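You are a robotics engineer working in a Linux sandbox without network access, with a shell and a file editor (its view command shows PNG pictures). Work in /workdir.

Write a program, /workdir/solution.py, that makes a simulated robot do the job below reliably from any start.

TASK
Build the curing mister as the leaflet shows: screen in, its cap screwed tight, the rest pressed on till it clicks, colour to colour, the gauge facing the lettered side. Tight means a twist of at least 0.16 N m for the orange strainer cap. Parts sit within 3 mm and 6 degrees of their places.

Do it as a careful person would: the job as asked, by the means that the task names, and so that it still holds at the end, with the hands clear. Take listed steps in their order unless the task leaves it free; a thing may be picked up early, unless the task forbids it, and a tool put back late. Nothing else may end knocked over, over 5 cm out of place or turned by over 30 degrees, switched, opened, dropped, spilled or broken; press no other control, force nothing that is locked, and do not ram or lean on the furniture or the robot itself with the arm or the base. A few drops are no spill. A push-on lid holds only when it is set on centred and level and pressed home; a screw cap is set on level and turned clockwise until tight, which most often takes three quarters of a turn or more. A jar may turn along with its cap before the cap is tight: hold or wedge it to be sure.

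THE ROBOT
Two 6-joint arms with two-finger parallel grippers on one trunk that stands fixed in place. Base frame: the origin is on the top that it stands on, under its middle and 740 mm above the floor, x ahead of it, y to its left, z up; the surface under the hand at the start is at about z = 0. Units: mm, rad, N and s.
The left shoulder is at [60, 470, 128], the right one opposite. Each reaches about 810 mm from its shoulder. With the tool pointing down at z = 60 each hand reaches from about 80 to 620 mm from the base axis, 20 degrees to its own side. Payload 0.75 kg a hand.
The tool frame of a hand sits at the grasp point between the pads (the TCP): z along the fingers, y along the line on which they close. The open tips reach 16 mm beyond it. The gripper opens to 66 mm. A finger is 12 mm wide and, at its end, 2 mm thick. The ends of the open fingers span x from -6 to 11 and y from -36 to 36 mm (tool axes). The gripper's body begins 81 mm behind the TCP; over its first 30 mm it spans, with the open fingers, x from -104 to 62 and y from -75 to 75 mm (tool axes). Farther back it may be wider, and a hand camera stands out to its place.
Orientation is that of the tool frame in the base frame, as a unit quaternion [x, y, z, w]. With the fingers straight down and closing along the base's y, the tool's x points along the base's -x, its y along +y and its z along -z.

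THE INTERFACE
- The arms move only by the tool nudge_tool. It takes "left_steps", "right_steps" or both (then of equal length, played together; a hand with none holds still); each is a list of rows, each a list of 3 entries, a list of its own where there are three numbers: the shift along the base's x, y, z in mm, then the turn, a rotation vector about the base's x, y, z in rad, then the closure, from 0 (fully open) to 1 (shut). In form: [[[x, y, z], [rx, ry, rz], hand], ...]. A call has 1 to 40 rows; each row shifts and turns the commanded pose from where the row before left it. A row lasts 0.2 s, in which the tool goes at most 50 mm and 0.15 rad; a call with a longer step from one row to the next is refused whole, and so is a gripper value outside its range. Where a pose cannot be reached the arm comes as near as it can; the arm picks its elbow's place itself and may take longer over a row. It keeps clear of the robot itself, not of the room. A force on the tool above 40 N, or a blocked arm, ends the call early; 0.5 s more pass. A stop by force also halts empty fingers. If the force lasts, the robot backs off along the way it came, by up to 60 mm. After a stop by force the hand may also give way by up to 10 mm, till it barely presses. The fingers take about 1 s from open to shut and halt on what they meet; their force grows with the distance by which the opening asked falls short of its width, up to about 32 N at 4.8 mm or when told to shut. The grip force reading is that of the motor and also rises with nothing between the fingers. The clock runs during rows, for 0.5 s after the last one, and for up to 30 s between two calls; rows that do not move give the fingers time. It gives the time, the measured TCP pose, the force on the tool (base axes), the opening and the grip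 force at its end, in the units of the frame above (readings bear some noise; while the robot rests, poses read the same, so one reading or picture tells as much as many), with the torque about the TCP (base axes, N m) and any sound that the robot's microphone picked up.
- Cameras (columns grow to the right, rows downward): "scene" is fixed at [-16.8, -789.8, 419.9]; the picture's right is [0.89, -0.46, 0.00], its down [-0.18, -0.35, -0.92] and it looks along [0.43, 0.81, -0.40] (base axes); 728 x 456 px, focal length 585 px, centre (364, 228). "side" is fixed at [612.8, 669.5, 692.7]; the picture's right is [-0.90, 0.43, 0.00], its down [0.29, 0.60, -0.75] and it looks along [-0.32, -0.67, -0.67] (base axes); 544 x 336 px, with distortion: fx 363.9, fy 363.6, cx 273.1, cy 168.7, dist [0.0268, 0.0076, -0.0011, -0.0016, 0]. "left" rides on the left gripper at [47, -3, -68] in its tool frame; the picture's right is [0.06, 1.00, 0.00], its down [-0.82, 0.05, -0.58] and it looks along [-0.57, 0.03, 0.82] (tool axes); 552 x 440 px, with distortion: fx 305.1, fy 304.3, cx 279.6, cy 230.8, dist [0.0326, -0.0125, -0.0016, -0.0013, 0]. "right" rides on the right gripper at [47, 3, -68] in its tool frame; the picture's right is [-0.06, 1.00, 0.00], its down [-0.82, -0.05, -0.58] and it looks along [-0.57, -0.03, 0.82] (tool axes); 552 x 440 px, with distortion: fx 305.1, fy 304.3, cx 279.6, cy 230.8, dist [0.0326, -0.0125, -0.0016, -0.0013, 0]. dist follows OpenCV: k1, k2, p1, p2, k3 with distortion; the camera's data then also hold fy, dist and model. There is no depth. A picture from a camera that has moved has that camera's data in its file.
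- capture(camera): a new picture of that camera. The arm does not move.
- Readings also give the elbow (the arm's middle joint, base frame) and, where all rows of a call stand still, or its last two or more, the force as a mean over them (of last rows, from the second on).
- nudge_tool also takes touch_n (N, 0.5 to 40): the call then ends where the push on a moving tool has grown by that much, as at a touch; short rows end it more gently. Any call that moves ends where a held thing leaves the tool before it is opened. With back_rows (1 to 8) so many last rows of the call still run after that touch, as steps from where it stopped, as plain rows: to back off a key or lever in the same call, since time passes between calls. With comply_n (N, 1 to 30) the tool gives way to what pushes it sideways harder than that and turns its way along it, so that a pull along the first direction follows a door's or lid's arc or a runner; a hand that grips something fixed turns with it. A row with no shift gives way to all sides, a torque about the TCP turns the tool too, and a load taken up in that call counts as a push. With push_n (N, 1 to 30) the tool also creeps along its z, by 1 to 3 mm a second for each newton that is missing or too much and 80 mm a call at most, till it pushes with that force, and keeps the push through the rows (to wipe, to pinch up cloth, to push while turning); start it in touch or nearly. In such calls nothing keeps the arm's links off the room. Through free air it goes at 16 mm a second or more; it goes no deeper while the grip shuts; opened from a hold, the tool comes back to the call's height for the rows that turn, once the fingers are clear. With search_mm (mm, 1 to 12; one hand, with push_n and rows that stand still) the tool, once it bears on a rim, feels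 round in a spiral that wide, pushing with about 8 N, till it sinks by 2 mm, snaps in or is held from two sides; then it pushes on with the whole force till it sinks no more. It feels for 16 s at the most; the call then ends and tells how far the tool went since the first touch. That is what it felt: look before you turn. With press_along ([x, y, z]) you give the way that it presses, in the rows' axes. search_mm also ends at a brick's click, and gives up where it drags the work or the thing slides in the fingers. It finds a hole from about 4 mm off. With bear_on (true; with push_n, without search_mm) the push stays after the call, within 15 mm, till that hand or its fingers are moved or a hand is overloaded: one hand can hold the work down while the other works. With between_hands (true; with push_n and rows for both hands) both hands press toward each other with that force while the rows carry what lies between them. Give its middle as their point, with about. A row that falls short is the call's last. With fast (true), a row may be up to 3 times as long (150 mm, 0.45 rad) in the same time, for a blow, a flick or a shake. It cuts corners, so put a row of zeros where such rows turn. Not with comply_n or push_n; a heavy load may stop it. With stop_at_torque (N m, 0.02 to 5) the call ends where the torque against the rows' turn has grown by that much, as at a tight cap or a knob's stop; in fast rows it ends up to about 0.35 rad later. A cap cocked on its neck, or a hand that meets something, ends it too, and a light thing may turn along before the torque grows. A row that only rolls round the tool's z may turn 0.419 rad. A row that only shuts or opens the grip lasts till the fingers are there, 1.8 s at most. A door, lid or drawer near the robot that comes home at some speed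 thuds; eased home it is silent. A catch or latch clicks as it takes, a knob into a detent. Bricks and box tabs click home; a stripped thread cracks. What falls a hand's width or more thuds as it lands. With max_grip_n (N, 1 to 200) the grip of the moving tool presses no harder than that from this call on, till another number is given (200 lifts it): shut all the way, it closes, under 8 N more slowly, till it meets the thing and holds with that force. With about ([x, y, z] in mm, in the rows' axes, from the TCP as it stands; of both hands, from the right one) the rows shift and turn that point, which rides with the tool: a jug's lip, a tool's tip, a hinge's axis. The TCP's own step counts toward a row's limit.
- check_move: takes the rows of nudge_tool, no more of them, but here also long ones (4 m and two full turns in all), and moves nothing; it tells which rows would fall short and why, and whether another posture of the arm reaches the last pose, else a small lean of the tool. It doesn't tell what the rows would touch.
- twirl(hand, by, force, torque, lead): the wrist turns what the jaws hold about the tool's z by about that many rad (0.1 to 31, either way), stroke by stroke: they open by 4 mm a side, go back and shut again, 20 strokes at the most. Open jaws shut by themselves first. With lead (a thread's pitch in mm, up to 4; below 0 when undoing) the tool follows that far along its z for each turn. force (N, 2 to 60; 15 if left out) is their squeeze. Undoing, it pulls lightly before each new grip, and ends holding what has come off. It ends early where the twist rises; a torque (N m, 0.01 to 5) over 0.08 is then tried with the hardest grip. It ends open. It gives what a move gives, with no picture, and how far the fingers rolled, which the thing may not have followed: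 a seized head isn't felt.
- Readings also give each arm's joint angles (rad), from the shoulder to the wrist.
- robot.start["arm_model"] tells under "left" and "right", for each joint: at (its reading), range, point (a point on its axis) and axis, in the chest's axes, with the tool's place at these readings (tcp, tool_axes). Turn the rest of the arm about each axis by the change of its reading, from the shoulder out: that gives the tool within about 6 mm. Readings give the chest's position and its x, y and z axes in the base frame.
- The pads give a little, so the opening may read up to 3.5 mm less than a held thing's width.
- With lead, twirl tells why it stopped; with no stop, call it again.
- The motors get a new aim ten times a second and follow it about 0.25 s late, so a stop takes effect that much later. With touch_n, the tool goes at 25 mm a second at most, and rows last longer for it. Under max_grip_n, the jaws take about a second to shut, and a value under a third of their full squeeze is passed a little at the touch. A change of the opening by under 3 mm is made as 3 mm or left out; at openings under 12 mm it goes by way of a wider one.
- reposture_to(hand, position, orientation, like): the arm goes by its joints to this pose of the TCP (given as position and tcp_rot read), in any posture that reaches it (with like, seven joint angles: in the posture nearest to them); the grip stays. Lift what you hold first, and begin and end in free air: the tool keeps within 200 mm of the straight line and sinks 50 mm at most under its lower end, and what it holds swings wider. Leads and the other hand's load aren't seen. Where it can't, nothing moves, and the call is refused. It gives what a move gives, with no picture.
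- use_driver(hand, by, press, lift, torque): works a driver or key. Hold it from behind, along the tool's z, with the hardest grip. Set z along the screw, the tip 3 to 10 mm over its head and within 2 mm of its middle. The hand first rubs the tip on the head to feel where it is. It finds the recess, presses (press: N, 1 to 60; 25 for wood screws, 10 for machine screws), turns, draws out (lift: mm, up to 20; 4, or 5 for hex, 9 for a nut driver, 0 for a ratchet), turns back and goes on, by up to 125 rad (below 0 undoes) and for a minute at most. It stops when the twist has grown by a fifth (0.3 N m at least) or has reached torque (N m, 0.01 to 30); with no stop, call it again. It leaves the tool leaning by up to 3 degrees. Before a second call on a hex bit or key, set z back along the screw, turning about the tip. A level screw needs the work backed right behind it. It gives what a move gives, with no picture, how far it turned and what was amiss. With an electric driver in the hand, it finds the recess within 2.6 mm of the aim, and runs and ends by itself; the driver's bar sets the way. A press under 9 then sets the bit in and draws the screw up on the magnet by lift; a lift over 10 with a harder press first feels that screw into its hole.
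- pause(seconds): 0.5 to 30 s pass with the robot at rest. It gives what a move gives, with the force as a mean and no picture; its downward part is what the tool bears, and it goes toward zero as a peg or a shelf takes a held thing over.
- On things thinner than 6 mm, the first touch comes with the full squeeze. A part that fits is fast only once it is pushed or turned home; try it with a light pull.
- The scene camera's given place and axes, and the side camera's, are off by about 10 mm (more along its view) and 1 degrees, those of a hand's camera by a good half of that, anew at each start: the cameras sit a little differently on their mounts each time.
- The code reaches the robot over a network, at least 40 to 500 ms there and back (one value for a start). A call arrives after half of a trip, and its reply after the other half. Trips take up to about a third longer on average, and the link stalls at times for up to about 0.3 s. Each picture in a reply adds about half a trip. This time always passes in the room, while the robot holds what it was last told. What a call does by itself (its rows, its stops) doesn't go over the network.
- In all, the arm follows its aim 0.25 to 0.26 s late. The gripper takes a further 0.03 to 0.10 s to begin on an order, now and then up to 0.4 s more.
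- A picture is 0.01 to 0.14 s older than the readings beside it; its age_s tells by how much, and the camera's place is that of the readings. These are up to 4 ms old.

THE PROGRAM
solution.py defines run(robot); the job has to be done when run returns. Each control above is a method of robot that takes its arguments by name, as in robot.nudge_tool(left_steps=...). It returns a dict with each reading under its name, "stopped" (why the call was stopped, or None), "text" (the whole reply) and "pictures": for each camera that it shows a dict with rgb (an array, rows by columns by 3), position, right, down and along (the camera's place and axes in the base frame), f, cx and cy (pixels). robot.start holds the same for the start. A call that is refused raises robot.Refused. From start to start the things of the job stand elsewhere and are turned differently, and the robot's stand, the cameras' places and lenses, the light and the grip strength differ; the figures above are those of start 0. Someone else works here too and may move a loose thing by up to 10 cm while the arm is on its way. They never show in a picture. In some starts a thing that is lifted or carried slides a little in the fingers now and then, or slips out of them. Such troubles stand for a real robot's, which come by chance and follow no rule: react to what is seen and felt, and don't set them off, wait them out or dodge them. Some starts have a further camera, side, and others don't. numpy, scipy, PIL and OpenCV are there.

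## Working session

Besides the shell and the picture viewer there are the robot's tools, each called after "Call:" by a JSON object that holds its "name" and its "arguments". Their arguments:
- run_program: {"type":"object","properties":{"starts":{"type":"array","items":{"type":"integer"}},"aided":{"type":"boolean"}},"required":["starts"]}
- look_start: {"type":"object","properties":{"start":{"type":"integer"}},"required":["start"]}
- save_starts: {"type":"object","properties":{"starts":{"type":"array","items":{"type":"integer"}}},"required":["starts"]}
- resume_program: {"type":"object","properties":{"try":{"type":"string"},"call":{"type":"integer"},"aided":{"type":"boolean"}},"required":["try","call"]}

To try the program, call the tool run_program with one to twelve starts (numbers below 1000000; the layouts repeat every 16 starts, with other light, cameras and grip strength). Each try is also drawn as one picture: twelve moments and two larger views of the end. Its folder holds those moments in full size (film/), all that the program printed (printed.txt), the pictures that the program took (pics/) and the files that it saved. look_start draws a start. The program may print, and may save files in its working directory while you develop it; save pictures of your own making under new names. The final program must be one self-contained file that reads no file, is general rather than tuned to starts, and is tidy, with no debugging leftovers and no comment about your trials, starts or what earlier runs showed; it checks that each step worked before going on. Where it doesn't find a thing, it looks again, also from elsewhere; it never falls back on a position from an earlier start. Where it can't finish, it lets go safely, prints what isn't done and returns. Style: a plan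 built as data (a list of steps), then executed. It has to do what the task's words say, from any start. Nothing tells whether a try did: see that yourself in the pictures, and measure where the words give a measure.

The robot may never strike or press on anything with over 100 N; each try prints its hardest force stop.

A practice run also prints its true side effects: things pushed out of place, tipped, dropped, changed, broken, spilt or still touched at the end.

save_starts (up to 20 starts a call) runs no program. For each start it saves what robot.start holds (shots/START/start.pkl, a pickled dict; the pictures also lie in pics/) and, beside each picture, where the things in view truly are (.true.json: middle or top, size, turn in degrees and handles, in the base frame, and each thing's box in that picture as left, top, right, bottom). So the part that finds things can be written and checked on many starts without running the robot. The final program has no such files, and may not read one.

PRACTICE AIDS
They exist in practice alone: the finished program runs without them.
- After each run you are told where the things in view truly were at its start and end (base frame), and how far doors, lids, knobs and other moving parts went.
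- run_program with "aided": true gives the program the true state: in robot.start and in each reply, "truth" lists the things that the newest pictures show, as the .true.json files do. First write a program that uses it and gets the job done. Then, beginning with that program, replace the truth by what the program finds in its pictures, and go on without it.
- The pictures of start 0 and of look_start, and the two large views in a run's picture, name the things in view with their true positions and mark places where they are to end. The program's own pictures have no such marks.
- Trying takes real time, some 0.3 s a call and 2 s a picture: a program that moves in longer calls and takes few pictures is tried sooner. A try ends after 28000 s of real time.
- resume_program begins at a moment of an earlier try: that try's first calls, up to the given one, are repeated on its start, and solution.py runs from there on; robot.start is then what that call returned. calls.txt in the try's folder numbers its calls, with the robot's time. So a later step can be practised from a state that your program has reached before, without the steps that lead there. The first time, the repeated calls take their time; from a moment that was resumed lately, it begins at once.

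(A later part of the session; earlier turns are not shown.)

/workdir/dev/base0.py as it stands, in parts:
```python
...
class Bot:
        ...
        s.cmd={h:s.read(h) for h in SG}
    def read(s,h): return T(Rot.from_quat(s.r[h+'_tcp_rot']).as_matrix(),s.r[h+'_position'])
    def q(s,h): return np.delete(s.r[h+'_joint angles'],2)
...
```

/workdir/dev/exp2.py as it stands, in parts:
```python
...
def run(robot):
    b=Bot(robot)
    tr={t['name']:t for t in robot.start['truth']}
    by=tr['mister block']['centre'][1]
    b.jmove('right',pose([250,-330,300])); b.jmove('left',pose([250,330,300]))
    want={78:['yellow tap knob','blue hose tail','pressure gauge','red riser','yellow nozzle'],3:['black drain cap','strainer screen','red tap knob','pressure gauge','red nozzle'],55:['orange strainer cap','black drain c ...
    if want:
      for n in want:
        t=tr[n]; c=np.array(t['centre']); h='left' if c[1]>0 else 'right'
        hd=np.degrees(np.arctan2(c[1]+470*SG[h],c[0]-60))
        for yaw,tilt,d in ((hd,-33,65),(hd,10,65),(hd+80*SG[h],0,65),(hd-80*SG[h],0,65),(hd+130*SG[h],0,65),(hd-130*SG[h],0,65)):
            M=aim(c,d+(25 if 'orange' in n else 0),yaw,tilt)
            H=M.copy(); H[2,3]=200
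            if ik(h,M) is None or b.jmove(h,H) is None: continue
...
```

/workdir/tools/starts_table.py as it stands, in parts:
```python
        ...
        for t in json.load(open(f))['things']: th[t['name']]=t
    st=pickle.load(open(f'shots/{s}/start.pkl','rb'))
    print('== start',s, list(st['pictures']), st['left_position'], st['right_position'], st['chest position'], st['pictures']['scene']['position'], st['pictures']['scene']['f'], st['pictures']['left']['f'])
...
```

View /workdir/view/m.png

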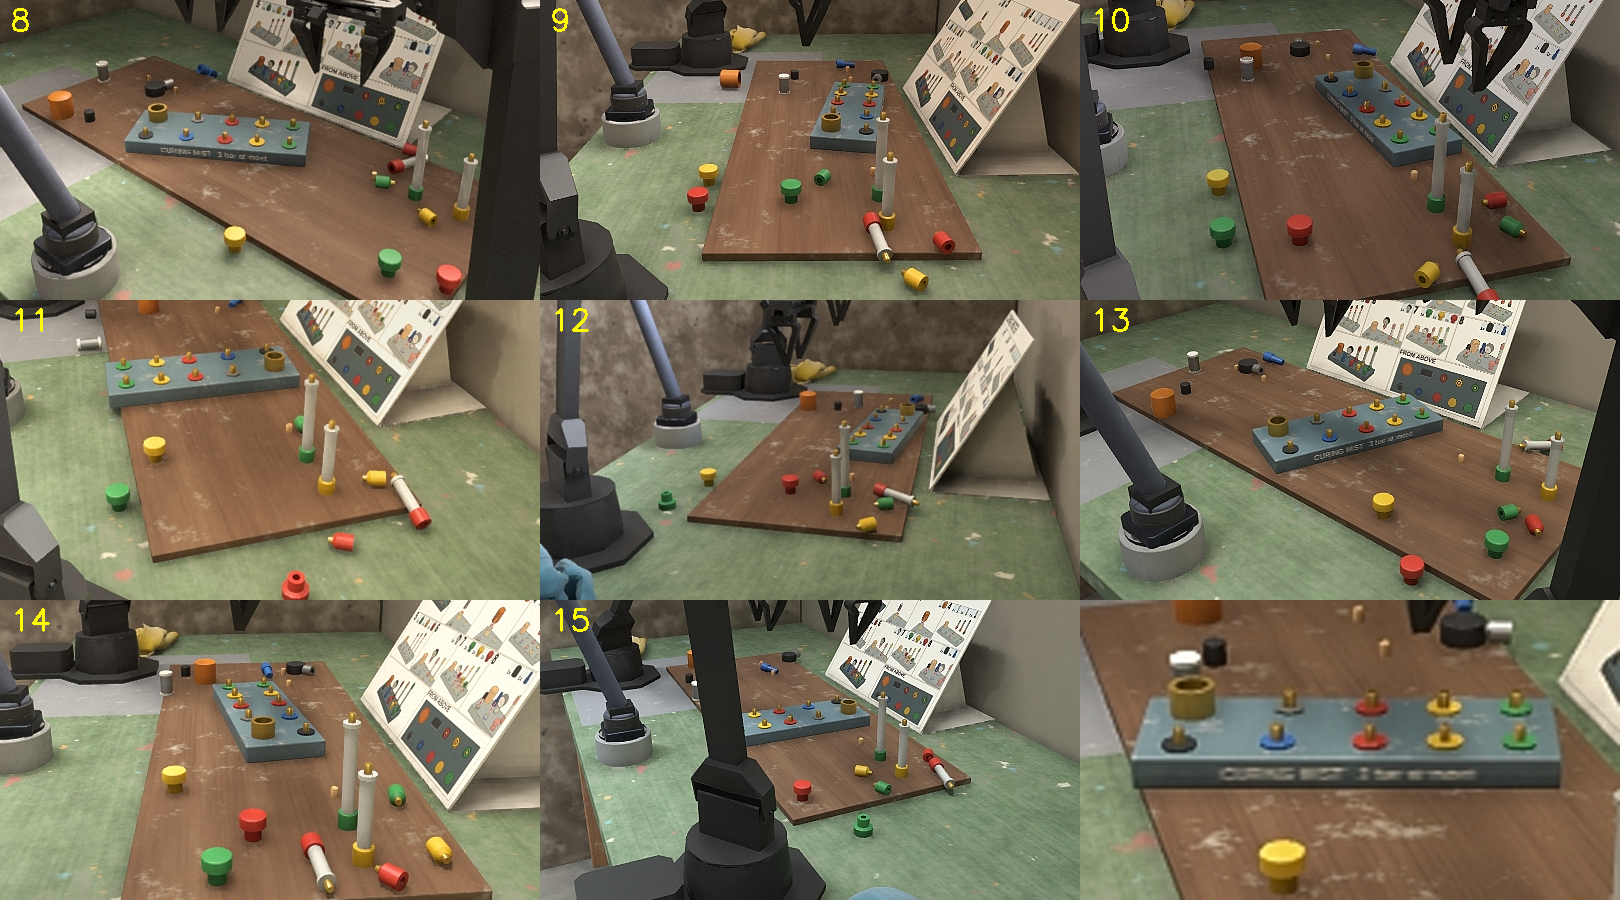

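```bash
cd /workdir; cat > dev/geo0.py <<'E'
import numpy as np, cv2, pickle
from scipy.spatial import ConvexHull
from scipy.spatial.transform import Rotation as Rot
def T(R=np.eye(3),p=(0,0,0)): M=np.eye(4); M[:3,:3]=R; M[:3,3]=p; return M
def Rz(a): c,s=np.cos(a),np.sin(a); return np.array([[c,-s,0],[s,c,0],[0,0,1.]])
def Ry(a): c,s=np.cos(a),np.sin(a); return np.array([[c,0,s],[0,1,0],[-s,0,c]])
def Rx(a): c,s=np.cos(a),np.sin(a); return np.array([[1,0,0],[0,c,-s],[0,s,c]])
def inv(M): return T(M[:3,:3].T,-M[:3,:3].T@M[:3,3])
def app(M,X): return X@M[:3,:3].T+M[:3,3]
def unit(v): return v/np.maximum(np.linalg.norm(v,axis=-1,keepdims=True),1e-9)
def rv(w): return cv2.Rodrigues(np.asarray(w,float))[0]
def logR(R): return Rot.from_matrix(R).as_rotvec()
MATS=['none','red','yellow','green','blue','orange','black','white','steel','mesh','brass','block','wood','table','mat','finger','hole','dowel']
MI={m:i for i,m in enumerate(MATS)}
def cone(m,z0,z1,r0,r1=None,at=(0,0,0),axis=(0,0,1)):
    a=np.array(axis,float); return np.r_[np.array(at)+a*z0,a,z1-z0,r0,r0 if r1 is None else r1,MI[m]]
def box(m,lo,hi): return (m,np.array([[x,y,z] for x in (lo[0],hi[0]) for y in (lo[1],hi[1]) for z in (lo[2],hi[2])],float))
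class Shape:
    def __init__(s,cones=(),hulls=(),step=2.0,hstep=5.0):
        s.cones=np.array(cones,float).reshape(-1,10); s.hulls=[]
        P,D,O,line=[np.zeros((0,3))],[np.zeros((0,3))],[np.zeros(0)],[]
        for i,c in enumerate(s.cones):
            b,a,L=c[:3],c[3:6],c[6]; u=unit(np.cross(a,[1,.1,0])); v=np.cross(a,u)
            for z,r in ((0,c[7]),(L,c[8])):
                t=np.linspace(0,2*np.pi,max(10,int(2*np.pi*r/step)),endpoint=False)[:,None]
                P.append(b+a*z+r*(np.cos(t)*u+np.sin(t)*v)); D.append(np.cos(t)*v-np.sin(t)*u); O.append(np.full(len(t),i))
            n=max(1,int(L/step)); line+=[(i,(k+.5)/n,side) for k in range(n) for side in (-1,1)]
        for j,(m,V) in enumerate(hulls):
            H=ConvexHull(V); s.hulls.append((MI[m],np.unique(H.equations.round(5),axis=0),V))
            for f,near in enumerate(H.neighbors):
                for k,g in enumerate(near):
                    if g>f and H.equations[f,:3]@H.equations[g,:3]<0.9999:
                        p,q=V[np.delete(H.simplices[f],k)]; n=max(1,int(np.linalg.norm(q-p)/hstep))
                        P.append(p+(q-p)*(np.arange(n)[:,None]+.5)/n); D.append(np.tile(unit(q-p),(n,1))); O.append(np.full(n,len(s.cones)+j))
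        s.P,s.D,s.O=np.vstack(P),np.vstack(D),np.concatenate(O).astype(int); s.line=np.array(line,float).reshape(-1,3)
    def outline(s,eye):
        c=s.cones[s.line[:,0].astype(int)]; a=c[:,3:6]; e=eye-c[:,:3]; h=(e*a).sum(1); e=e-a*h[:,None]; d=np.linalg.norm(e,axis=1)+1e-9
        k=(c[:,8]-c[:,7])/c[:,6]; cs=(c[:,7]+k*h)/d; ok=np.abs(cs)<0.98; cs=np.clip(cs,-1,1)
        e=e/d[:,None]; n=e*cs[:,None]+np.cross(a,e)*(s.line[:,2]*np.sqrt(1-cs*cs))[:,None]; z=s.line[:,1]*c[:,6]
        P=c[:,:3]+a*z[:,None]+n*(c[:,7]+k*z)[:,None]; D=unit(a+n*k[:,None])
        return np.vstack([s.P,P[ok]]),np.vstack([s.D,D[ok]]),np.r_[s.O,s.line[ok,0].astype(int)]
def cast(scene,d):
    """scene: [(shape, pose in camera)]; d: unit rays. -> depth, material, item"""
    depth=np.full(len(d),np.inf); mat=np.zeros(len(d),int); item=np.full(len(d),-1)
    C=np.vstack([np.c_[app(M,s.cones[:,:3]),s.cones[:,3:6]@M[:3,:3].T,s.cones[:,6:],np.full(len(s.cones),i)] for i,(s,M) in enumerate(scene)])
    mid=C[:,:3]+C[:,3:6]*C[:,6:7]/2; rad2=C[:,6]**2/4+np.maximum(C[:,7],C[:,8])**2
    along=mid@d.T
    ci,ri=np.nonzero(along>np.sqrt(np.maximum((mid*mid).sum(1)-rad2,0))[:,None])
    c=C[ci]; r=d[ri]; b,a=c[:,:3],c[:,3:6]; da=(r*a).sum(1); da=np.where(abs(da)<1e-9,1e-9,da); ba=(b*a).sum(1); k=(c[:,8]-c[:,7])/c[:,6]; p=c[:,7]-k*ba
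    A=1-da*da*(1+k*k); A=np.where(abs(A)<1e-9,1e-9,A); B=da*ba-(r*b).sum(1)-p*k*da; disc=B*B-A*((b*b).sum(1)-ba*ba-p*p)
    root=np.sqrt(np.maximum(disc,0)); t1,t2=(-B-root)/A,(-B+root)/A
    lo=np.where(A>0,t1,np.where(k*da>0,t1,-np.inf)); hi=np.where(A>0,t2,np.where(k*da>0,np.inf,t2))
    s0,s1=ba/da,(ba+c[:,6])/da; lo=np.maximum(lo,np.minimum(s0,s1)); hi=np.minimum(hi,np.maximum(s0,s1))
    hit=np.nonzero((disc>0)&(lo<hi)&(lo>0))[0]; hit=hit[np.argsort(-lo[hit])]
    depth[ri[hit]]=lo[hit]; mat[ri[hit]]=c[hit,9]; item[ri[hit]]=c[hit,10]
    for i,(s,M) in enumerate(scene):
        for m,E,_ in s.hulls:
            n=E[:,:3]@M[:3,:3].T; off=E[:,3]-n@M[:3,3]; nd=n@d.T; nd[abs(nd)<1e-9]=1e-9; t=-off[:,None]/nd
            lo=np.where(nd<0,t,-np.inf).max(0); hi=np.where(nd>0,t,np.inf).min(0); hit=(lo<hi)&(lo>0)&(lo<depth)
            depth[hit]=lo[hit]; mat[hit]=m; item[hit]=i
    return depth,mat,item
class View:
    def __init__(s,pic):
        s.f=np.array([pic['f'],pic.get('fy',pic['f'])]); s.c=np.array([pic['cx'],pic['cy']])
        K=np.array([[s.f[0],0,s.c[0]],[0,s.f[1],s.c[1]],[0,0,1]]); im=pic['rgb']; s.h,s.w=im.shape[:2]
        mx,my=cv2.initUndistortRectifyMap(K,np.array(pic.get('dist',np.zeros(5)),float),None,K,(s.w,s.h),cv2.CV_32FC1)
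        s.rgb=cv2.remap(im.astype(np.float32),mx,my,cv2.INTER_LINEAR,borderMode=cv2.BORDER_REPLICATE)
        R=np.c_[pic['right'],pic['down'],pic['along']]; U,_,V=np.linalg.svd(R); s.read=T(U@V,pic['position'])
    def px(s,X): return X[...,:2]/np.maximum(X[...,2:],1)*s.f+s.c
    def ray(s,uv): return unit(np.concatenate([(uv-s.c)/s.f,np.ones(uv.shape[:-1]+(1,))],-1))
    def inside(s,uv,m=6): return (uv[...,0]>m)&(uv[...,0]<s.w-1-m)&(uv[...,1]>m)&(uv[...,1]<s.h-1-m)
    def at(s,im,uv): return cv2.remap(im,uv.astype(np.float32),None,cv2.INTER_LINEAR,borderMode=cv2.BORDER_REPLICATE)
def edges(v,scene,k=0,gap=2.0):
    shape,M=scene[k]; P,D,O=shape.outline(inv(M)[:3,3]); X=app(M,P); uv=v.px(X)
    ok=v.inside(uv)&(X[:,2]>15); P,X,D,O,uv=P[ok],X[ok],D[ok],O[ok],uv[ok]
    t=unit(v.px(X+0.1*D@M[:3,:3].T)-uv); n=np.c_[t[:,1],-t[:,0]]
    depth,mat,item=(a.reshape(5,-1) for a in cast(scene,v.ray(np.vstack([uv+n*g for g in (0,-0.4,0.4,-gap,gap)]))))
    ok=(depth[0]>np.linalg.norm(X,axis=1)-0.5)&(mat[1]!=mat[2])&(mat[1]==mat[3])&(mat[2]==mat[4])
    flip=(depth[2]<depth[1])[ok]; n=n[ok]*np.where(flip,-1,1)[:,None]; a,b=mat[1][ok],mat[2][ok]
    return P[ok],n,np.where(flip,b,a),np.where(flip,a,b),O[ok]
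PEGS={'well':(-114,24),'gauge':(-45,30),'red riser':(14,30),'yellow riser':(67,30),'green riser':(120,30),'black':(-118,-35),'blue':(-50,-30),'red':(14,-30),'yellow':(67,-30),'green':(120,-30)}
def make_block(g):
    C=[];H=[box('block',(-150,-55,-g['H']),(150,55,0))]
    for n in PEGS:
        at=(g[n+'x'],g[n+'y'],0)
        if n=='well': C+=[cone('brass',0,g['wh'],g['wr'],at=at)]; continue
        if n=='gauge':
            H.append(('steel',np.array([[at[0]+g['hr']*np.cos(a+g['ha']),at[1]+g['hr']*np.sin(a+g['ha']),z] for a in np.arange(6)*np.pi/3 for z in (0,g['th'])])))
        else: C.append(cone(n.split()[0],0,g['th'],g[n+'R'],at=at))
        C.append(cone('brass',g['th'],g[n+'h'],g[n+'r'],at=at))
    return Shape(C,H)
G0={'H':24,'wh':21,'wr':16,'th':2,'hr':12.5,'ha':0}
for n,(x,y) in PEGS.items():
    G0[n+'x'],G0[n+'y']=x,y
    if n!='well': G0[n+'h']=13; G0[n+'r']=4
    if n not in('well','gauge'): G0[n+'R']=13
E
cat > dev/cal1.py <<'E'
import sys; sys.path.insert(0,'dev')
from geo0 import *
L=pickle.load(open('runs/006_start6/log.pkl','rb'))
TB=T(Rz(np.radians(-163)),(323,22,36))
def masks(v):
    hsv=cv2.cvtColor(v.rgb/255,cv2.COLOR_RGB2HSV); h,s,val=hsv[...,0],hsv[...,1],hsv[...,2]
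    return {'red':((h<14)|(h>345))&(s>.6)&(val>.2),'yellow':(h>30)&(h<55)&(s>.62)&(val>.2),'green':(h>105)&(h<160)&(s>.35)&(val>.15),'blue':(h>200)&(h<230)&(s>.55)&(val>.15)}
out=[]
for e in L:
    v=View(e['pic']); M=inv(v.read)@TB; ms=masks(v); ms={k:cv2.GaussianBlur(m.astype(np.float32),(0,0),3) for k,m in ms.items()}
    pts=[];lab=[]
    for n,(x,y) in PEGS.items():
        if n.split()[0] in ms:
            for a in range(8): pts.append((x+9*np.cos(a*.785),y+9*np.sin(a*.785),2)); lab.append(n.split()[0])
    pts=np.array(pts);lab=np.array(lab)
    best=(0,M)
    for step,rng in ((0.02,5),(0.008,3),(0.003,3)):
        M0=best[1]; X=app(M0,pts)
        W=np.array([(a,b,c) for a in range(-rng,rng+1) for b in range(-rng,rng+1) for c in range(-rng,rng+1)])*step
        Rs=Rot.from_rotvec(W).as_matrix(); uv=v.px(np.einsum('kij,nj->kni',Rs,X))
        sc=sum((v.at(ms[k],uv[:,lab==k])*v.inside(uv[:,lab==k])).sum(1) for k in ms)
        i=sc.argmax(); best=(sc[i],T(Rs[i])@M0)
    out.append(best[1])
pickle.dump(out,open('dev/init6.pkl','wb'))
B=make_block(G0); ims=[]
for i in (0,5,11,20,35,50):
    v=View(L[i]['pic']); P,n,a,b,O=edges(v,[(B,out[i])]); im=v.rgb[...,::-1].astype(np.uint8).copy()
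    for u in v.px(app(out[i],P)): cv2.circle(im,tuple(np.round(u).astype(int)),0,(255,255,255),-1)
    ims.append(im)
cv2.imwrite('view/m.png',np.vstack([np.hstack(ims[:3]),np.hstack(ims[3:])]))
E
time python3 dev/cal1.py
```

```text
real	0m1.863s
user	0m1.940s
sys	0m0.197s
```

View /workdir/view/m.png

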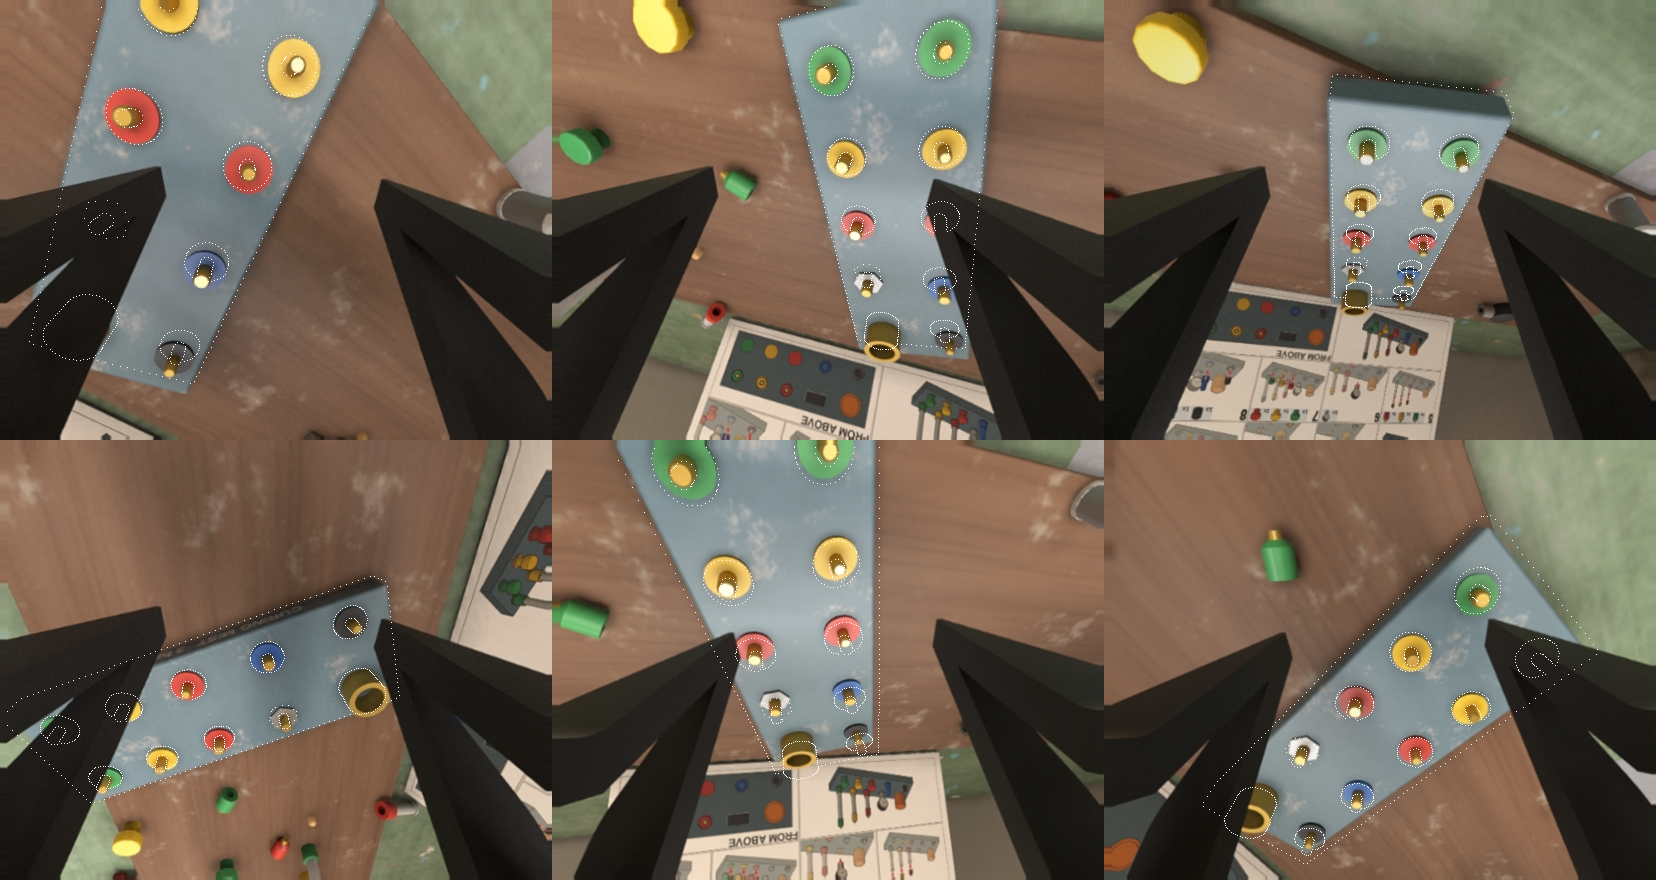

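```bash
cd /workdir; cat > dev/fv.py <<'E'
import sys; sys.path.insert(0,'dev')
from geo0 import *
L=pickle.load(open('runs/005_start4/log.pkl','rb'))
ims=[]
for i in (0,1,2,4):
    v=View(L[i]['pic']); im=(np.clip(v.rgb/90,0,1)**0.6*255)[150:,:,::-1].astype(np.uint8)
    im=cv2.resize(im,None,fx=1.5,fy=1.5,interpolation=cv2.INTER_CUBIC)
    for x in range(0,552,50): cv2.putText(im,str(x),(int(x*1.5),12),0,.4,(0,0,255),1); cv2.line(im,(int(x*1.5),0),(int(x*1.5),20),(0,0,255))
    for y in range(200,440,50): cv2.putText(im,str(y),(0,int((y-150)*1.5)),0,.4,(0,0,255),1); cv2.line(im,(0,int((y-150)*1.5)),(30,int((y-150)*1.5)),(0,0,255))
    ims.append(im)
A=np.vstack([np.hstack(ims[:2]),np.hstack(ims[2:])])
s=cv2.imread('shots/4/pics/000_scene.png')[40:220,300:484]; s=cv2.resize((np.clip(s/140,0,1)**.7*255).astype(np.uint8),(552,540),interpolation=cv2.INTER_CUBIC)
t=cv2.imread('shots/2/pics/000_scene.png')[20:200,310:494]; t=cv2.resize((np.clip(t/140,0,1)**.7*255).astype(np.uint8),(552,540),interpolation=cv2.INTER_CUBIC)
u=cv2.imread('shots/14/pics/000_scene.png')[0:180,310:494]; u=cv2.resize((np.clip(u/140,0,1)**.7*255).astype(np.uint8),(552,540),interpolation=cv2.INTER_CUBIC)
cv2.imwrite('view/m.png',np.vstack([A,np.hstack([s,t,u])]))
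E
python3 dev/fv.py
```

```text
(no output)
```

View /workdir/view/m.png

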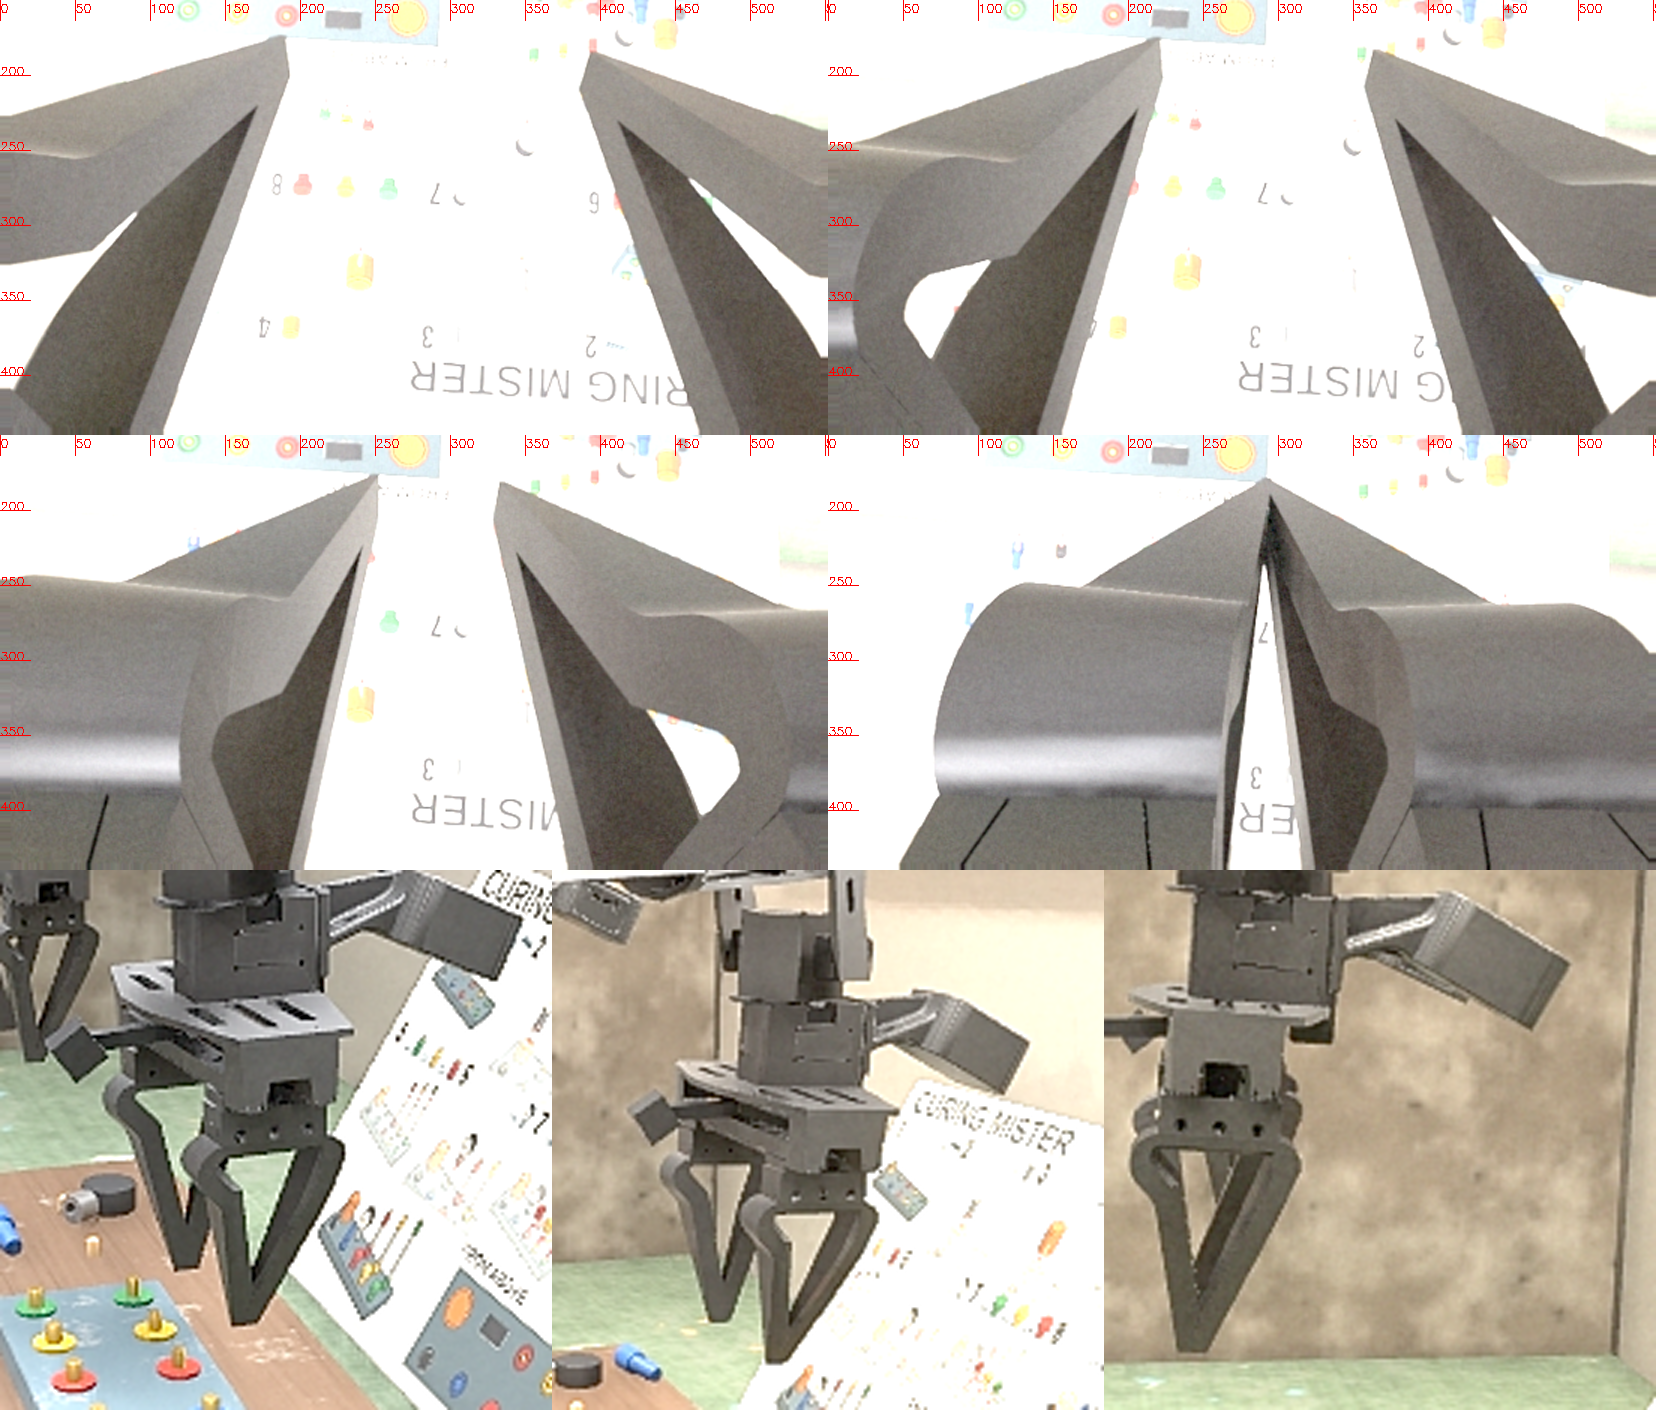

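```bash
cd /workdir; cat > dev/calf.py <<'E'
import sys; sys.path.insert(0,'dev')
from geo0 import *
from scipy.optimize import least_squares
def tcp(r,h): return T(Rot.from_quat(r[h+'_tcp_rot']).as_matrix(),r[h+'_position'])
obs=[];mount={}
for s in range(16):
    st=pickle.load(open(f'shots/{s}/start.pkl','rb'))
    for h in ('left','right'):
        v=View(st['pictures'][h]); obs.append([(s,h),v,st[h+'_width']]); mount.setdefault(h,[]).append(inv(tcp(st,h))@v.read)
for s in (4,9):
    L=pickle.load(open(f'runs/005_start{s}/log.pkl','rb'))
    for e in L[:10]:
        if e['r'][e['cam']+'_width']>10: obs.append([(s,e['cam']),View(e['pic']),e['r'][e['cam']+'_width']])
NOM={}
for h in mount:
    m=np.mean(mount[h],0); U,_,V=np.linalg.svd(m[:3,:3]); NOM[h]=T(U@V,m[:3,3]); print(h,NOM[h].round(4),np.std(mount[h],0)[:3,3].round(2))
keys=sorted({o[0] for o in obs})
names=['xA','xB','zt','xC','xE','k','t0','m','y0']; g0=np.array([9,-3,18,17,-32,0.05,2,0.3,0.])
def segs(g,w):
    xA,xB,zt,xC,xE,k,t0,m,y0=g; S=[]
    for s in (1,-1):
        yi=lambda z:s*(w/2+y0+k*(zt-z)); yo=lambda z:s*(w/2+y0+t0+m*(zt-z))
        S+=[[(xA,yi(zt),zt),(xB,yi(zt),zt)],[(xB,yi(zt),zt),(xE,yi(-45),-45)],[(xA,yo(zt),zt),(xC,yo(-25),-25)]]
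    return np.array(S)
def cam(key,d): return NOM[key[1]]@T(rv(d[3:]),d[:3])
D={k:np.zeros(6) for k in keys}; g=g0.copy()
def proj(v,S,C): return v.px(app(inv(C),S))
def measure(o,R):
    key,v,w=o; U=proj(v,segs(g,w),cam(key,D[key])); lum=np.log(v.rgb.mean(2)+8) if R>3 else v.rgb.mean(2); out=[]
    for j,(a,b) in enumerate(U):
        f=np.linspace(.2,.8,6) if j%3==0 else np.linspace(.04,.9,25); p=a+(b-a)*f[:,None]; t=unit(b-a); n=np.array([t[1],-t[0]])*(1 if j<3 else -1)*(-1 if j%3<2 else 1)*SIGN
        p=p[v.inside(p,8)]
        if not len(p): continue
        o_=np.arange(-R-2,R+2.01,.25); pr=v.at(lum,p[:,None]+n*o_[:,None]); gr=pr[:,8:]-pr[:,:-8]
        dark=v.at(v.rgb.mean(2),p[:,None]+n*(o_[4:-4,None]-2.5))<62
        i=np.clip((gr*dark).argmax(1),1,gr.shape[1]-2); r=np.arange(len(p)); y0,y1,y2=gr[r,i-1],gr[r,i],gr[r,i+1]
        off=o_[4:-4][i]+.25*np.clip(.5*(y0-y2)/(y0-2*y1+y2-1e-9),-1,1); ok=y1>(0.15 if R>3 else 10)
        out+=[(j,*q) for q in (p+n*off[:,None])[ok]]
    return np.array(out)
def res(o,m,g,d):
    U=proj(o[1],segs(g,o[2]),cam(o[0],d)); a=U[m[:,0].astype(int),0]; t=unit(U[m[:,0].astype(int),1]-a); e=m[:,1:]-a
    return e[:,0]*t[:,1]-e[:,1]*t[:,0]
SIGN=-1
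for it,R in enumerate((25,15,10,6,4,3,2,2)):
    ms=[measure(o,R) for o in obs]
    def F(x):
        gg=x[:len(g)]; dd=x[len(g):].reshape(-1,6); r=np.concatenate([res(o,m,gg,dd[keys.index(o[0])]) for o,m in zip(obs,ms)]); c=max(.4,R/6)
        return np.r_[np.sign(r)*np.sqrt(np.log1p((r/c)**2))*.7,(dd/[3,3,5,.012,.012,.012]).ravel(),(gg-g0)/[5,5,5,5,10,.1,2,.2,.05]]
    x=least_squares(F,np.r_[g,np.concatenate([D[k] for k in keys])],x_scale='jac',max_nfev=8).x
    g=x[:len(g)]; D={k:d for k,d in zip(keys,x[len(g):].reshape(-1,6))}
    r=np.concatenate([res(o,m,g,D[o[0]]) for o,m in zip(obs,ms)]); print(R,len(r),np.median(abs(r)).round(3),dict(zip(names,g.round(3).tolist())))
for k in keys[:10]: print(k,D[k][:3].round(1),np.degrees(D[k][3:]).round(2))
a=np.array([D[k] for k in keys]); print('sd',a[:,:3].std(0),np.degrees(a[:,3:].std(0)))
pickle.dump((NOM,D,g),open('dev/mounts.pkl','wb'))
v=obs[32+2][1];C=cam((4,'left'),D[(4,'left')]); k=g[5];zt=g[2]
def hit(u,w,s):
    d=C[:3,:3]@v.ray(np.array(u,float)); o=C[:3,3]; t=(w/2+k*(zt-o[2])-s*o[1])/(s*d[1]+k*d[2]); return (o+t*d).round(1)
for n,u in dict(V=(344,227),C=(425,270),D=(420,330),k1=(470,270),k2=(510,300),k3=(527,370),k4=(492,372),k5=(478,345),F=(393,440)).items(): print(n,hit(u,26,1))
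E
time python3 dev/calf.py
```

```text
left [[ 5.98000e-02 -8.16500e-01 -5.74300e-01  4.70826e+01]
 [ 9.98200e-01  4.87000e-02  3.47000e-02 -2.76080e+00]
 [-4.00000e-04 -5.75300e-01  8.17900e-01 -6.77975e+01]
 [ 0.00000e+00  0.00000e+00  0.00000e+00  1.00000e+00]] [0.3  0.4  0.35]
right [[-6.00000e-02 -8.16600e-01 -5.74100e-01  4.69443e+01]
 [ 9.98200e-01 -4.91000e-02 -3.45000e-02  2.44630e+00]
 [-0.00000e+00 -5.75200e-01  8.18000e-01 -6.81111e+01]
 [ 0.00000e+00  0.00000e+00  0.00000e+00  1.00000e+00]] [0.7  0.92 0.15]
25 625 7.302 {'xA': 9.451, 'xB': 7.525, 'zt': 9.11, 'xC': 19.899, 'xE': -53.783, 'k': 0.115, 't0': 1.953, 'm': 0.284, 'y0': 0.012}
15 656 4.372 {'xA': 8.164, 'xB': 9.64, 'zt': 8.539, 'xC': 22.774, 'xE': -48.445, 'k': 0.051, 't0': 0.555, 'm': 0.005, 'y0': 0.012}
10 707 2.537 {'xA': 8.19, 'xB': 11.551, 'zt': 8.091, 'xC': 22.788, 'xE': -51.435, 'k': 0.035, 't0': 1.439, 'm': -0.034, 'y0': -0.001}
6 634 1.472 {'xA': 8.644, 'xB': 9.679, 'zt': 7.441, 'xC': 23.55, 'xE': -50.707, 'k': 0.032, 't0': 2.24, 'm': -0.135, 'y0': 0.014}
4 564 0.895 {'xA': 9.994, 'xB': 8.905, 'zt': 6.31, 'xC': 23.519, 'xE': -53.289, 'k': 0.038, 't0': -0.026, 'm': -0.052, 'y0': 0.024}Traceback (most recent call last):
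  File "/workdir/dev/calf.py", line 49, in <module>
    x=least_squares(F,np.r_[g,np.concatenate([D[k] for k in keys])],x_scale='jac',max_nfev=8).x
      ~~~~~~~~~~~~~^^^^^^^^^^^^^^^^^^^^^^^^^^^^^^^^^^^^^^^^^^^^^^^^^^^^^^^^^^^^^^^^^^^^^^^^^^
    return func(*args, **kwargs)
    vector_fun = VectorFunction(
        fun_wrapped,
    ...<6 lines>...
        workers=workers
    )
    self._update_fun()
    ~~~~~~~~~~~~~~~~^^
    self.f = self.fun_wrapped(xp_copy(self.x))
             ~~~~~~~~~~~~~~~~^^^^^^^^^^^^^^^^^
    return np.atleast_1d(self.fun(x))
                         ~~~~~~~~^^^
    return self.f(x, *self.args, **self.kwargs)
           ~~~~~~^^^^^^^^^^^^^^^^^^^^^^^^^^^^^^
  File "/workdir/dev/calf.py", line 47, in F
    gg=x[:len(g)]; dd=x[len(g):].reshape(-1,6); r=np.concatenate([res(o,m,gg,dd[keys.index(o[0])]) for o,m in zip(obs,ms)]); c=max(.4,R/6)
                                                                  ~~~^^^^^^^^^^^^^^^^^^^^^^^^^^^^^
  File "/workdir/dev/calf.py", line 41, in res
    U=proj(o[1],segs(g,o[2]),cam(o[0],d)); a=U[m[:,0].astype(int),0]; t=unit(U[m[:,0].astype(int),1]-a); e=m[:,1:]-a
                                               ~^^^^^
IndexError: too many indices for array: array is 1-dimensional, but 2 were indexed

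real	0m25.767s
user	0m29.586s
sys	0m0.316s
```

```bash
cd /workdir; sed -i 's/^SIGN=-1/SIGN=1/; s/^def cam(key,d): return NOM\[key\[1\]\]@/def cam(key,d): return mount[key[1]][key[0]]@/' dev/calf.py; sed -i 's/^keys=sorted/print(np.array(mount["right"])[:,:3,3].round(1).tolist())\nkeys=sorted/; s/pickle.dump((NOM,D,g)/pickle.dump(({k:cam(k,D[k]) for k in keys},g)/' dev/calf.py; time python3 dev/calf.py | tail -n +9
```

```text
[[47.2, 3.9, -68.2], [46.4, 3.4, -68.2], [47.0, 4.4, -68.2], [46.5, 1.7, -68.1], [48.0, 1.7, -68.2], [46.1, 2.1, -68.2], [45.7, 2.5, -68.4], [46.7, 1.9, -67.9], [45.9, 2.4, -67.8], [48.0, 2.1, -67.9], [47.9, 2.2, -68.2], [47.1, 1.6, -67.9], [46.8, 4.0, -68.2], [46.9, 1.6, -68.0], [47.7, 1.8, -68.0], [47.0, 1.8, -68.2]]
25 4566 0.317 {'xA': 7.116, 'xB': -2.411, 'zt': 17.24, 'xC': 15.637, 'xE': -26.005, 'k': 0.103, 't0': 1.847, 'm': 0.433, 'y0': 0.004}
15 4794 0.218 {'xA': 7.136, 'xB': -2.448, 'zt': 17.023, 'xC': 15.725, 'xE': -25.313, 'k': 0.103, 't0': 2.191, 'm': 0.428, 'y0': 0.006}
10 4767 0.187 {'xA': 7.179, 'xB': -2.475, 'zt': 17.098, 'xC': 15.773, 'xE': -25.143, 'k': 0.101, 't0': 2.128, 'm': 0.429, 'y0': -0.001}
6 4710 0.167 {'xA': 7.267, 'xB': -2.466, 'zt': 17.119, 'xC': 15.736, 'xE': -25.169, 'k': 0.102, 't0': 1.973, 'm': 0.436, 'y0': -0.018}
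4 4670 0.164 {'xA': 7.358, 'xB': -2.407, 'zt': 16.99, 'xC': 15.745, 'xE': -25.078, 'k': 0.102, 't0': 1.926, 'm': 0.44, 'y0': -0.028}
3 4644 0.146 {'xA': 7.358, 'xB': -2.523, 'zt': 17.231, 'xC': 15.757, 'xE': -25.18, 'k': 0.101, 't0': 1.911, 'm': 0.44, 'y0': -0.054}
2 4631 0.153 {'xA': 7.397, 'xB': -2.498, 'zt': 17.146, 'xC': 15.759, 'xE': -25.142, 'k': 0.101, 't0': 1.89, 'm': 0.441, 'y0': -0.057}
2 4632 0.154 {'xA': 7.423, 'xB': -2.464, 'zt': 17.062, 'xC': 15.769, 'xE': -25.075, 'k': 0.102, 't0': 1.887, 'm': 0.442, 'y0': -0.059}
(0, 'left') [ 0.6  0.2 -3.4] [ 0.72 -0.02 -0.24]
(0, 'right') [-3.5 -2.4 -6.8] [ 0.18  0.14 -0.08]
(1, 'left') [2.  0.4 3.9] [-0.03  0.57 -0.2 ]
(1, 'right') [0.8 2.4 3. ] [-0.31 -0.68  0.28]
(2, 'left') [ 3.7 -1.4  2.5] [ 0.79 -0.05  0.21]
(2, 'right') [ 2.5 -0.6 -6.6] [-0.08 -0.12  0.09]
(3, 'left') [-4.8 -0.1 -3. ] [-0.23 -0.44  0.05]
(3, 'right') [4.3 3.5 0.1] [-0.1   0.08  0.2 ]
(4, 'left') [-3.6  0.4 -7. ] [ 0.01 -0.22  0.3 ]
(4, 'right') [ 1.6  0.8 -2.8] [-0.5  -0.4  -0.29]
sd [3.07362142 2.90915566 6.38495159] [0.37397562 0.4846631  0.3756193 ]
V [ 1.3 14.8 -0.9]
C [ 18.1  18.5 -37.6]
D [  8.8  19.  -42.1]
k1 [ 24.9  19.3 -44.9]
k2 [ 26.2  19.9 -51.1]
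k3 [ 21.7  20.5 -56.6]
k4 [ 17.3  20.2 -54.2]
k5 [ 18.   19.9 -51.1]
F [-17.6  19.6 -48.3]
real	0m52.523s
user	1m5.777s
sys	0m0.385s
```

```bash
cd /workdir; cat >> dev/geo0.py <<'E'
def finger_shape(side):
    def slab(prof,thick=None):
        V=[(x,side*(0.102*(17-z)+t),z) for x,z in prof for t in (0,min(20,1.9+0.44*(17-z)) if thick is None else thick)]
        return ('finger',np.array(V))
    tip=[(7.4,17),(-2.5,17)]
    return Shape(hulls=[slab(tip+[(1.3,-1),(15.7,-25),(9,-25)] [0:0]+[(1.3,-1),(15.7,-25),(5.7,-25)]),slab([(15.7,-25),(5.7,-25),(8.8,-42),(18.2,-38)]),
        slab([(18.2,-38),(8.8,-42),(18,-51),(24.9,-45),(26.2,-51),(21.7,-57),(17,-55)]),slab(tip[1:]+[(2.5,17),(1.3,-1),(-17.6,-48.3),(-26.3,-48.3)]),
        slab([(-17.6,-48.3),(-26.3,-48.3),(-31,-62),(-23,-62)]),slab([(21.7,-57),(17,-55),(-25,-60),(-25,-75),(18,-75)])],hstep=1.5)
FING=[finger_shape(1),finger_shape(-1)]
def fingers(mount,w): return [(FING[0],inv(mount)@T(p=(0,w/2,0))),(FING[1],inv(mount)@T(p=(0,-w/2,0)))]
def grad_match(v,uv,n,R):
    o=np.arange(-R-1.5,R+1.51,.5); t=np.c_[-n[:,1],n[:,0]]; pts=uv[:,None]+n[:,None]*o[:,None]
    pr=sum(v.at(v.rgb,pts+t[:,None]*k) for k in (-1,0,1))/3
    gr=np.linalg.norm(pr[:,4:]-pr[:,:-4],axis=2); oo=o[2:-2]
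    ch=np.log(pr+12); ch-=ch.mean(2,keepdims=True)*.7; gc=np.linalg.norm(ch[:,4:]-ch[:,:-4],axis=2)
    pk=np.zeros_like(gr,bool); pk[:,1:-1]=(gr[:,1:-1]>=gr[:,2:])&(gr[:,1:-1]>gr[:,:-2])
    sc=pk*np.minimum(gc,.4)*np.exp(-.5*(oo/R)**2); i=np.clip(sc.argmax(1),1,len(oo)-2); r=np.arange(len(uv))
    y0,y1,y2=gr[r,i-1],gr[r,i],gr[r,i+1]
    return oo[i]+.5*np.clip(.5*(y0-y2)/(y0-2*y1+y2-1e-9),-1,1),(sc[r,i]>.05)*np.minimum(y1/25,1)
def jac(v,X,n,c):
    a=np.c_[n*v.f/X[:,2:],-(n*v.f*X[:,:2]).sum(1)/X[:,2]**2]; return np.c_[a,np.cross(X-c,a)]
def gfit(v,scene,Rs=(8,6,4,3,2,2),reg=(10,10,10,.2,.2,.2)):
    scene=list(scene); shape,M=scene[0]
    for R in Rs:
        P,n,a,b,O=edges(v,[(shape,M)]+scene[1:]); uv=v.px(app(M,P)); off,w0=grad_match(v,uv,n,R); q=uv+n*off[:,None]
        for k in range(5):
            X=app(M,P); r=((q-v.px(X))*n).sum(1); c=X.mean(0); J=jac(v,X,n,c); w=w0/(1+(r/max(.5,R/4))**2)
            d=np.linalg.solve(J.T@(J*w[:,None])+np.diag(1/np.array(reg)**2),J.T@(r*w)); M=T(np.eye(3),c+d[:3])@T(rv(d[3:]))@T(p=-c)@M
    return M,(P,n,q,w,O,r,a,b)
def overlay(v,scene,ks=None,scale=1):
    im=cv2.resize(v.rgb[...,::-1].clip(0,255).astype(np.uint8),None,fx=scale,fy=scale,interpolation=cv2.INTER_CUBIC)
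    for k in (range(len(scene)) if ks is None else ks):
        P=edges(v,scene,k)[0]
        for u in v.px(app(scene[k][1],P)): cv2.circle(im,tuple(np.round((u+.5)*scale-.5).astype(int)),0,(255,0,255),-1)
    return im
E
cat > dev/cal2.py <<'E'
import sys; sys.path.insert(0,'dev')
from geo0 import *
L=pickle.load(open('runs/006_start6/log.pkl','rb')); Ms=pickle.load(open('dev/init6.pkl','rb')); mounts,_=pickle.load(open('dev/mounts.pkl','rb'))
Vs=[View(e['pic']) for e in L]; Fs=[fingers(mounts[(6,e['cam'])],66) for e in L]
g=dict(G0); g['ha']=0
for it in range(7):
    B=make_block(g); fits=[]
    for i,v in enumerate(Vs):
        Ms[i],d=gfit(v,[(B,Ms[i])]+Fs[i],(14,10,8,6,4,3) if it<2 else (3,2)); fits.append(d)
    # shape Jacobian by how each sample point moves with its primitive
    names=list(g); H=np.zeros((len(names),)*2); b=np.zeros(len(names)); nc=len(B.cones)
    dC={};
    for k in names:
        g2=dict(g); g2[k]+=1e-3; B2=make_block(g2); dC[k]=((B2.cones-B.cones)/1e-3,[(h2[2]-h[2])/1e-3 for h,h2 in zip(B.hulls,B2.hulls)])
    for v,M,(P,n,q,w,O,r,_,_) in zip(Vs,Ms,fits):
        X=app(M,P); J=jac(v,X,n,X.mean(0)); a=J[:,:3]@M[:3,:3]; S=np.zeros((len(P),len(names))); ic=O<nc; c=B.cones[O[ic]]
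        rel=P[ic]-c[:,:3]; f=rel[:,2]/c[:,6]; rad=unit(rel*[1,1,0])
        for j,k in enumerate(names):
            dc=dC[k][0][O[ic]]; dP=dc[:,:3]+np.outer(f*dc[:,6],[0,0,1])+rad*(dc[:,7]*(1-f)+dc[:,8]*f)[:,None]; S[ic,j]=(dP*a[ic]).sum(1)
            for hi,h in enumerate(B.hulls):
                m=O==nc+hi
                if m.any() and abs(dC[k][1][hi]).max()>0:
                    A=np.linalg.lstsq(np.c_[h[2],np.ones(len(h[2]))],dC[k][1][hi],rcond=None)[0]; S[m,j]=((np.c_[P[m],np.ones(m.sum())]@A)*a[m]).sum(1)
        if np.median(abs(r))>.8 and it>1: continue
        JW=J.T*w; K=np.linalg.solve(JW@J+1e-6*np.eye(6),JW@np.c_[S,r]); Z=np.c_[S,r]-J@K; H+=Z[:,:-1].T@(Z[:,:-1]*w[:,None]); b+=Z[:,:-1].T@(Z[:,-1]*w)
    d=np.linalg.solve(H+np.eye(len(b))*.1,b)
    for k,x in zip(names,d): g[k]+=x
    print(it,np.round([np.median(abs(f[5])) for f in fits][::4],2))
print({k:round(float(x),2) for k,x in g.items()})
pickle.dump((g,Ms),open('dev/fit6.pkl','wb'))
ims=[overlay(Vs[i],[(B,Ms[i])]+Fs[i],scale=1.5) for i in (0,35)]
cv2.imwrite('view/m.png',np.hstack(ims))
E
time python3 dev/cal2.py
```

```text
0 [1.04 0.77 0.77 0.71 0.76 0.76 0.73 0.74 0.69 0.7  0.57 0.64 0.68 0.51
 0.68 0.84]
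1 [0.42 0.38 0.4  0.33 0.38 0.35 0.38 0.4  0.33 0.34 0.29 0.32 0.38 0.31
 0.37 0.37]
2 [0.25 0.22 0.31 0.24 0.31 0.27 0.25 0.29 0.26 0.25 0.23 0.25 0.27 0.26
 0.27 0.29]
3 [0.2  0.18 0.25 0.21 0.26 0.22 0.19 0.26 0.24 0.21 0.19 0.26 0.27 0.22
 0.24 0.23]
4 [0.18 0.17 0.23 0.2  0.24 0.2  0.19 0.26 0.24 0.19 0.18 0.25 0.26 0.21
 0.22 0.22]
5 [0.18 0.17 0.22 0.19 0.22 0.19 0.18 0.25 0.25 0.19 0.18 0.24 0.25 0.21
 0.21 0.21]
6 [0.17 0.17 0.21 0.2  0.23 0.19 0.17 0.25 0.25 0.19 0.18 0.24 0.25 0.2
 0.19 0.21]
{'H': 25.42, 'wh': 20.08, 'wr': 16.64, 'th': 3.33, 'hr': 12.59, 'ha': 0.03, 'wellx': -117.57, 'welly': 24.41, 'gaugex': -46.4, 'gaugey': 30.53, 'gaugeh': 14.21, 'gauger': 4.95, 'red riserx': 14.6, 'red risery': 30.55, 'red riserh': 13.7, 'red riserr': 5.01, 'red riserR': 12.61, 'yellow riserx': 68.46, 'yellow risery': 30.59, 'yellow riserh': 13.68, 'yellow riserr': 4.99, 'yellow riserR': 12.69, 'green riserx': 122.27, 'green risery': 30.62, 'green riserh': 13.23, 'green riserr': 5.01, 'green riserR': 12.68, 'blackx': -120.38, 'blacky': -36.64, 'blackh': 13.86, 'blackr': 4.0, 'blackR': 12.57, 'bluex': -51.36, 'bluey': -31.55, 'blueh': 13.72, 'bluer': 4.91, 'blueR': 12.65, 'redx': 14.6, 'redy': -31.54, 'redh': 13.21, 'redr': 4.04, 'redR': 12.63, 'yellowx': 68.46, 'yellowy': -31.52, 'yellowh': 13.73, 'yellowr': 3.99, 'yellowR': 12.69, 'greenx': 122.34, 'greeny': -31.5, 'greenh': 13.66, 'greenr': 4.01, 'greenR': 12.64}
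real	0m15.444s
user	0m17.773s
sys	0m0.288s
```

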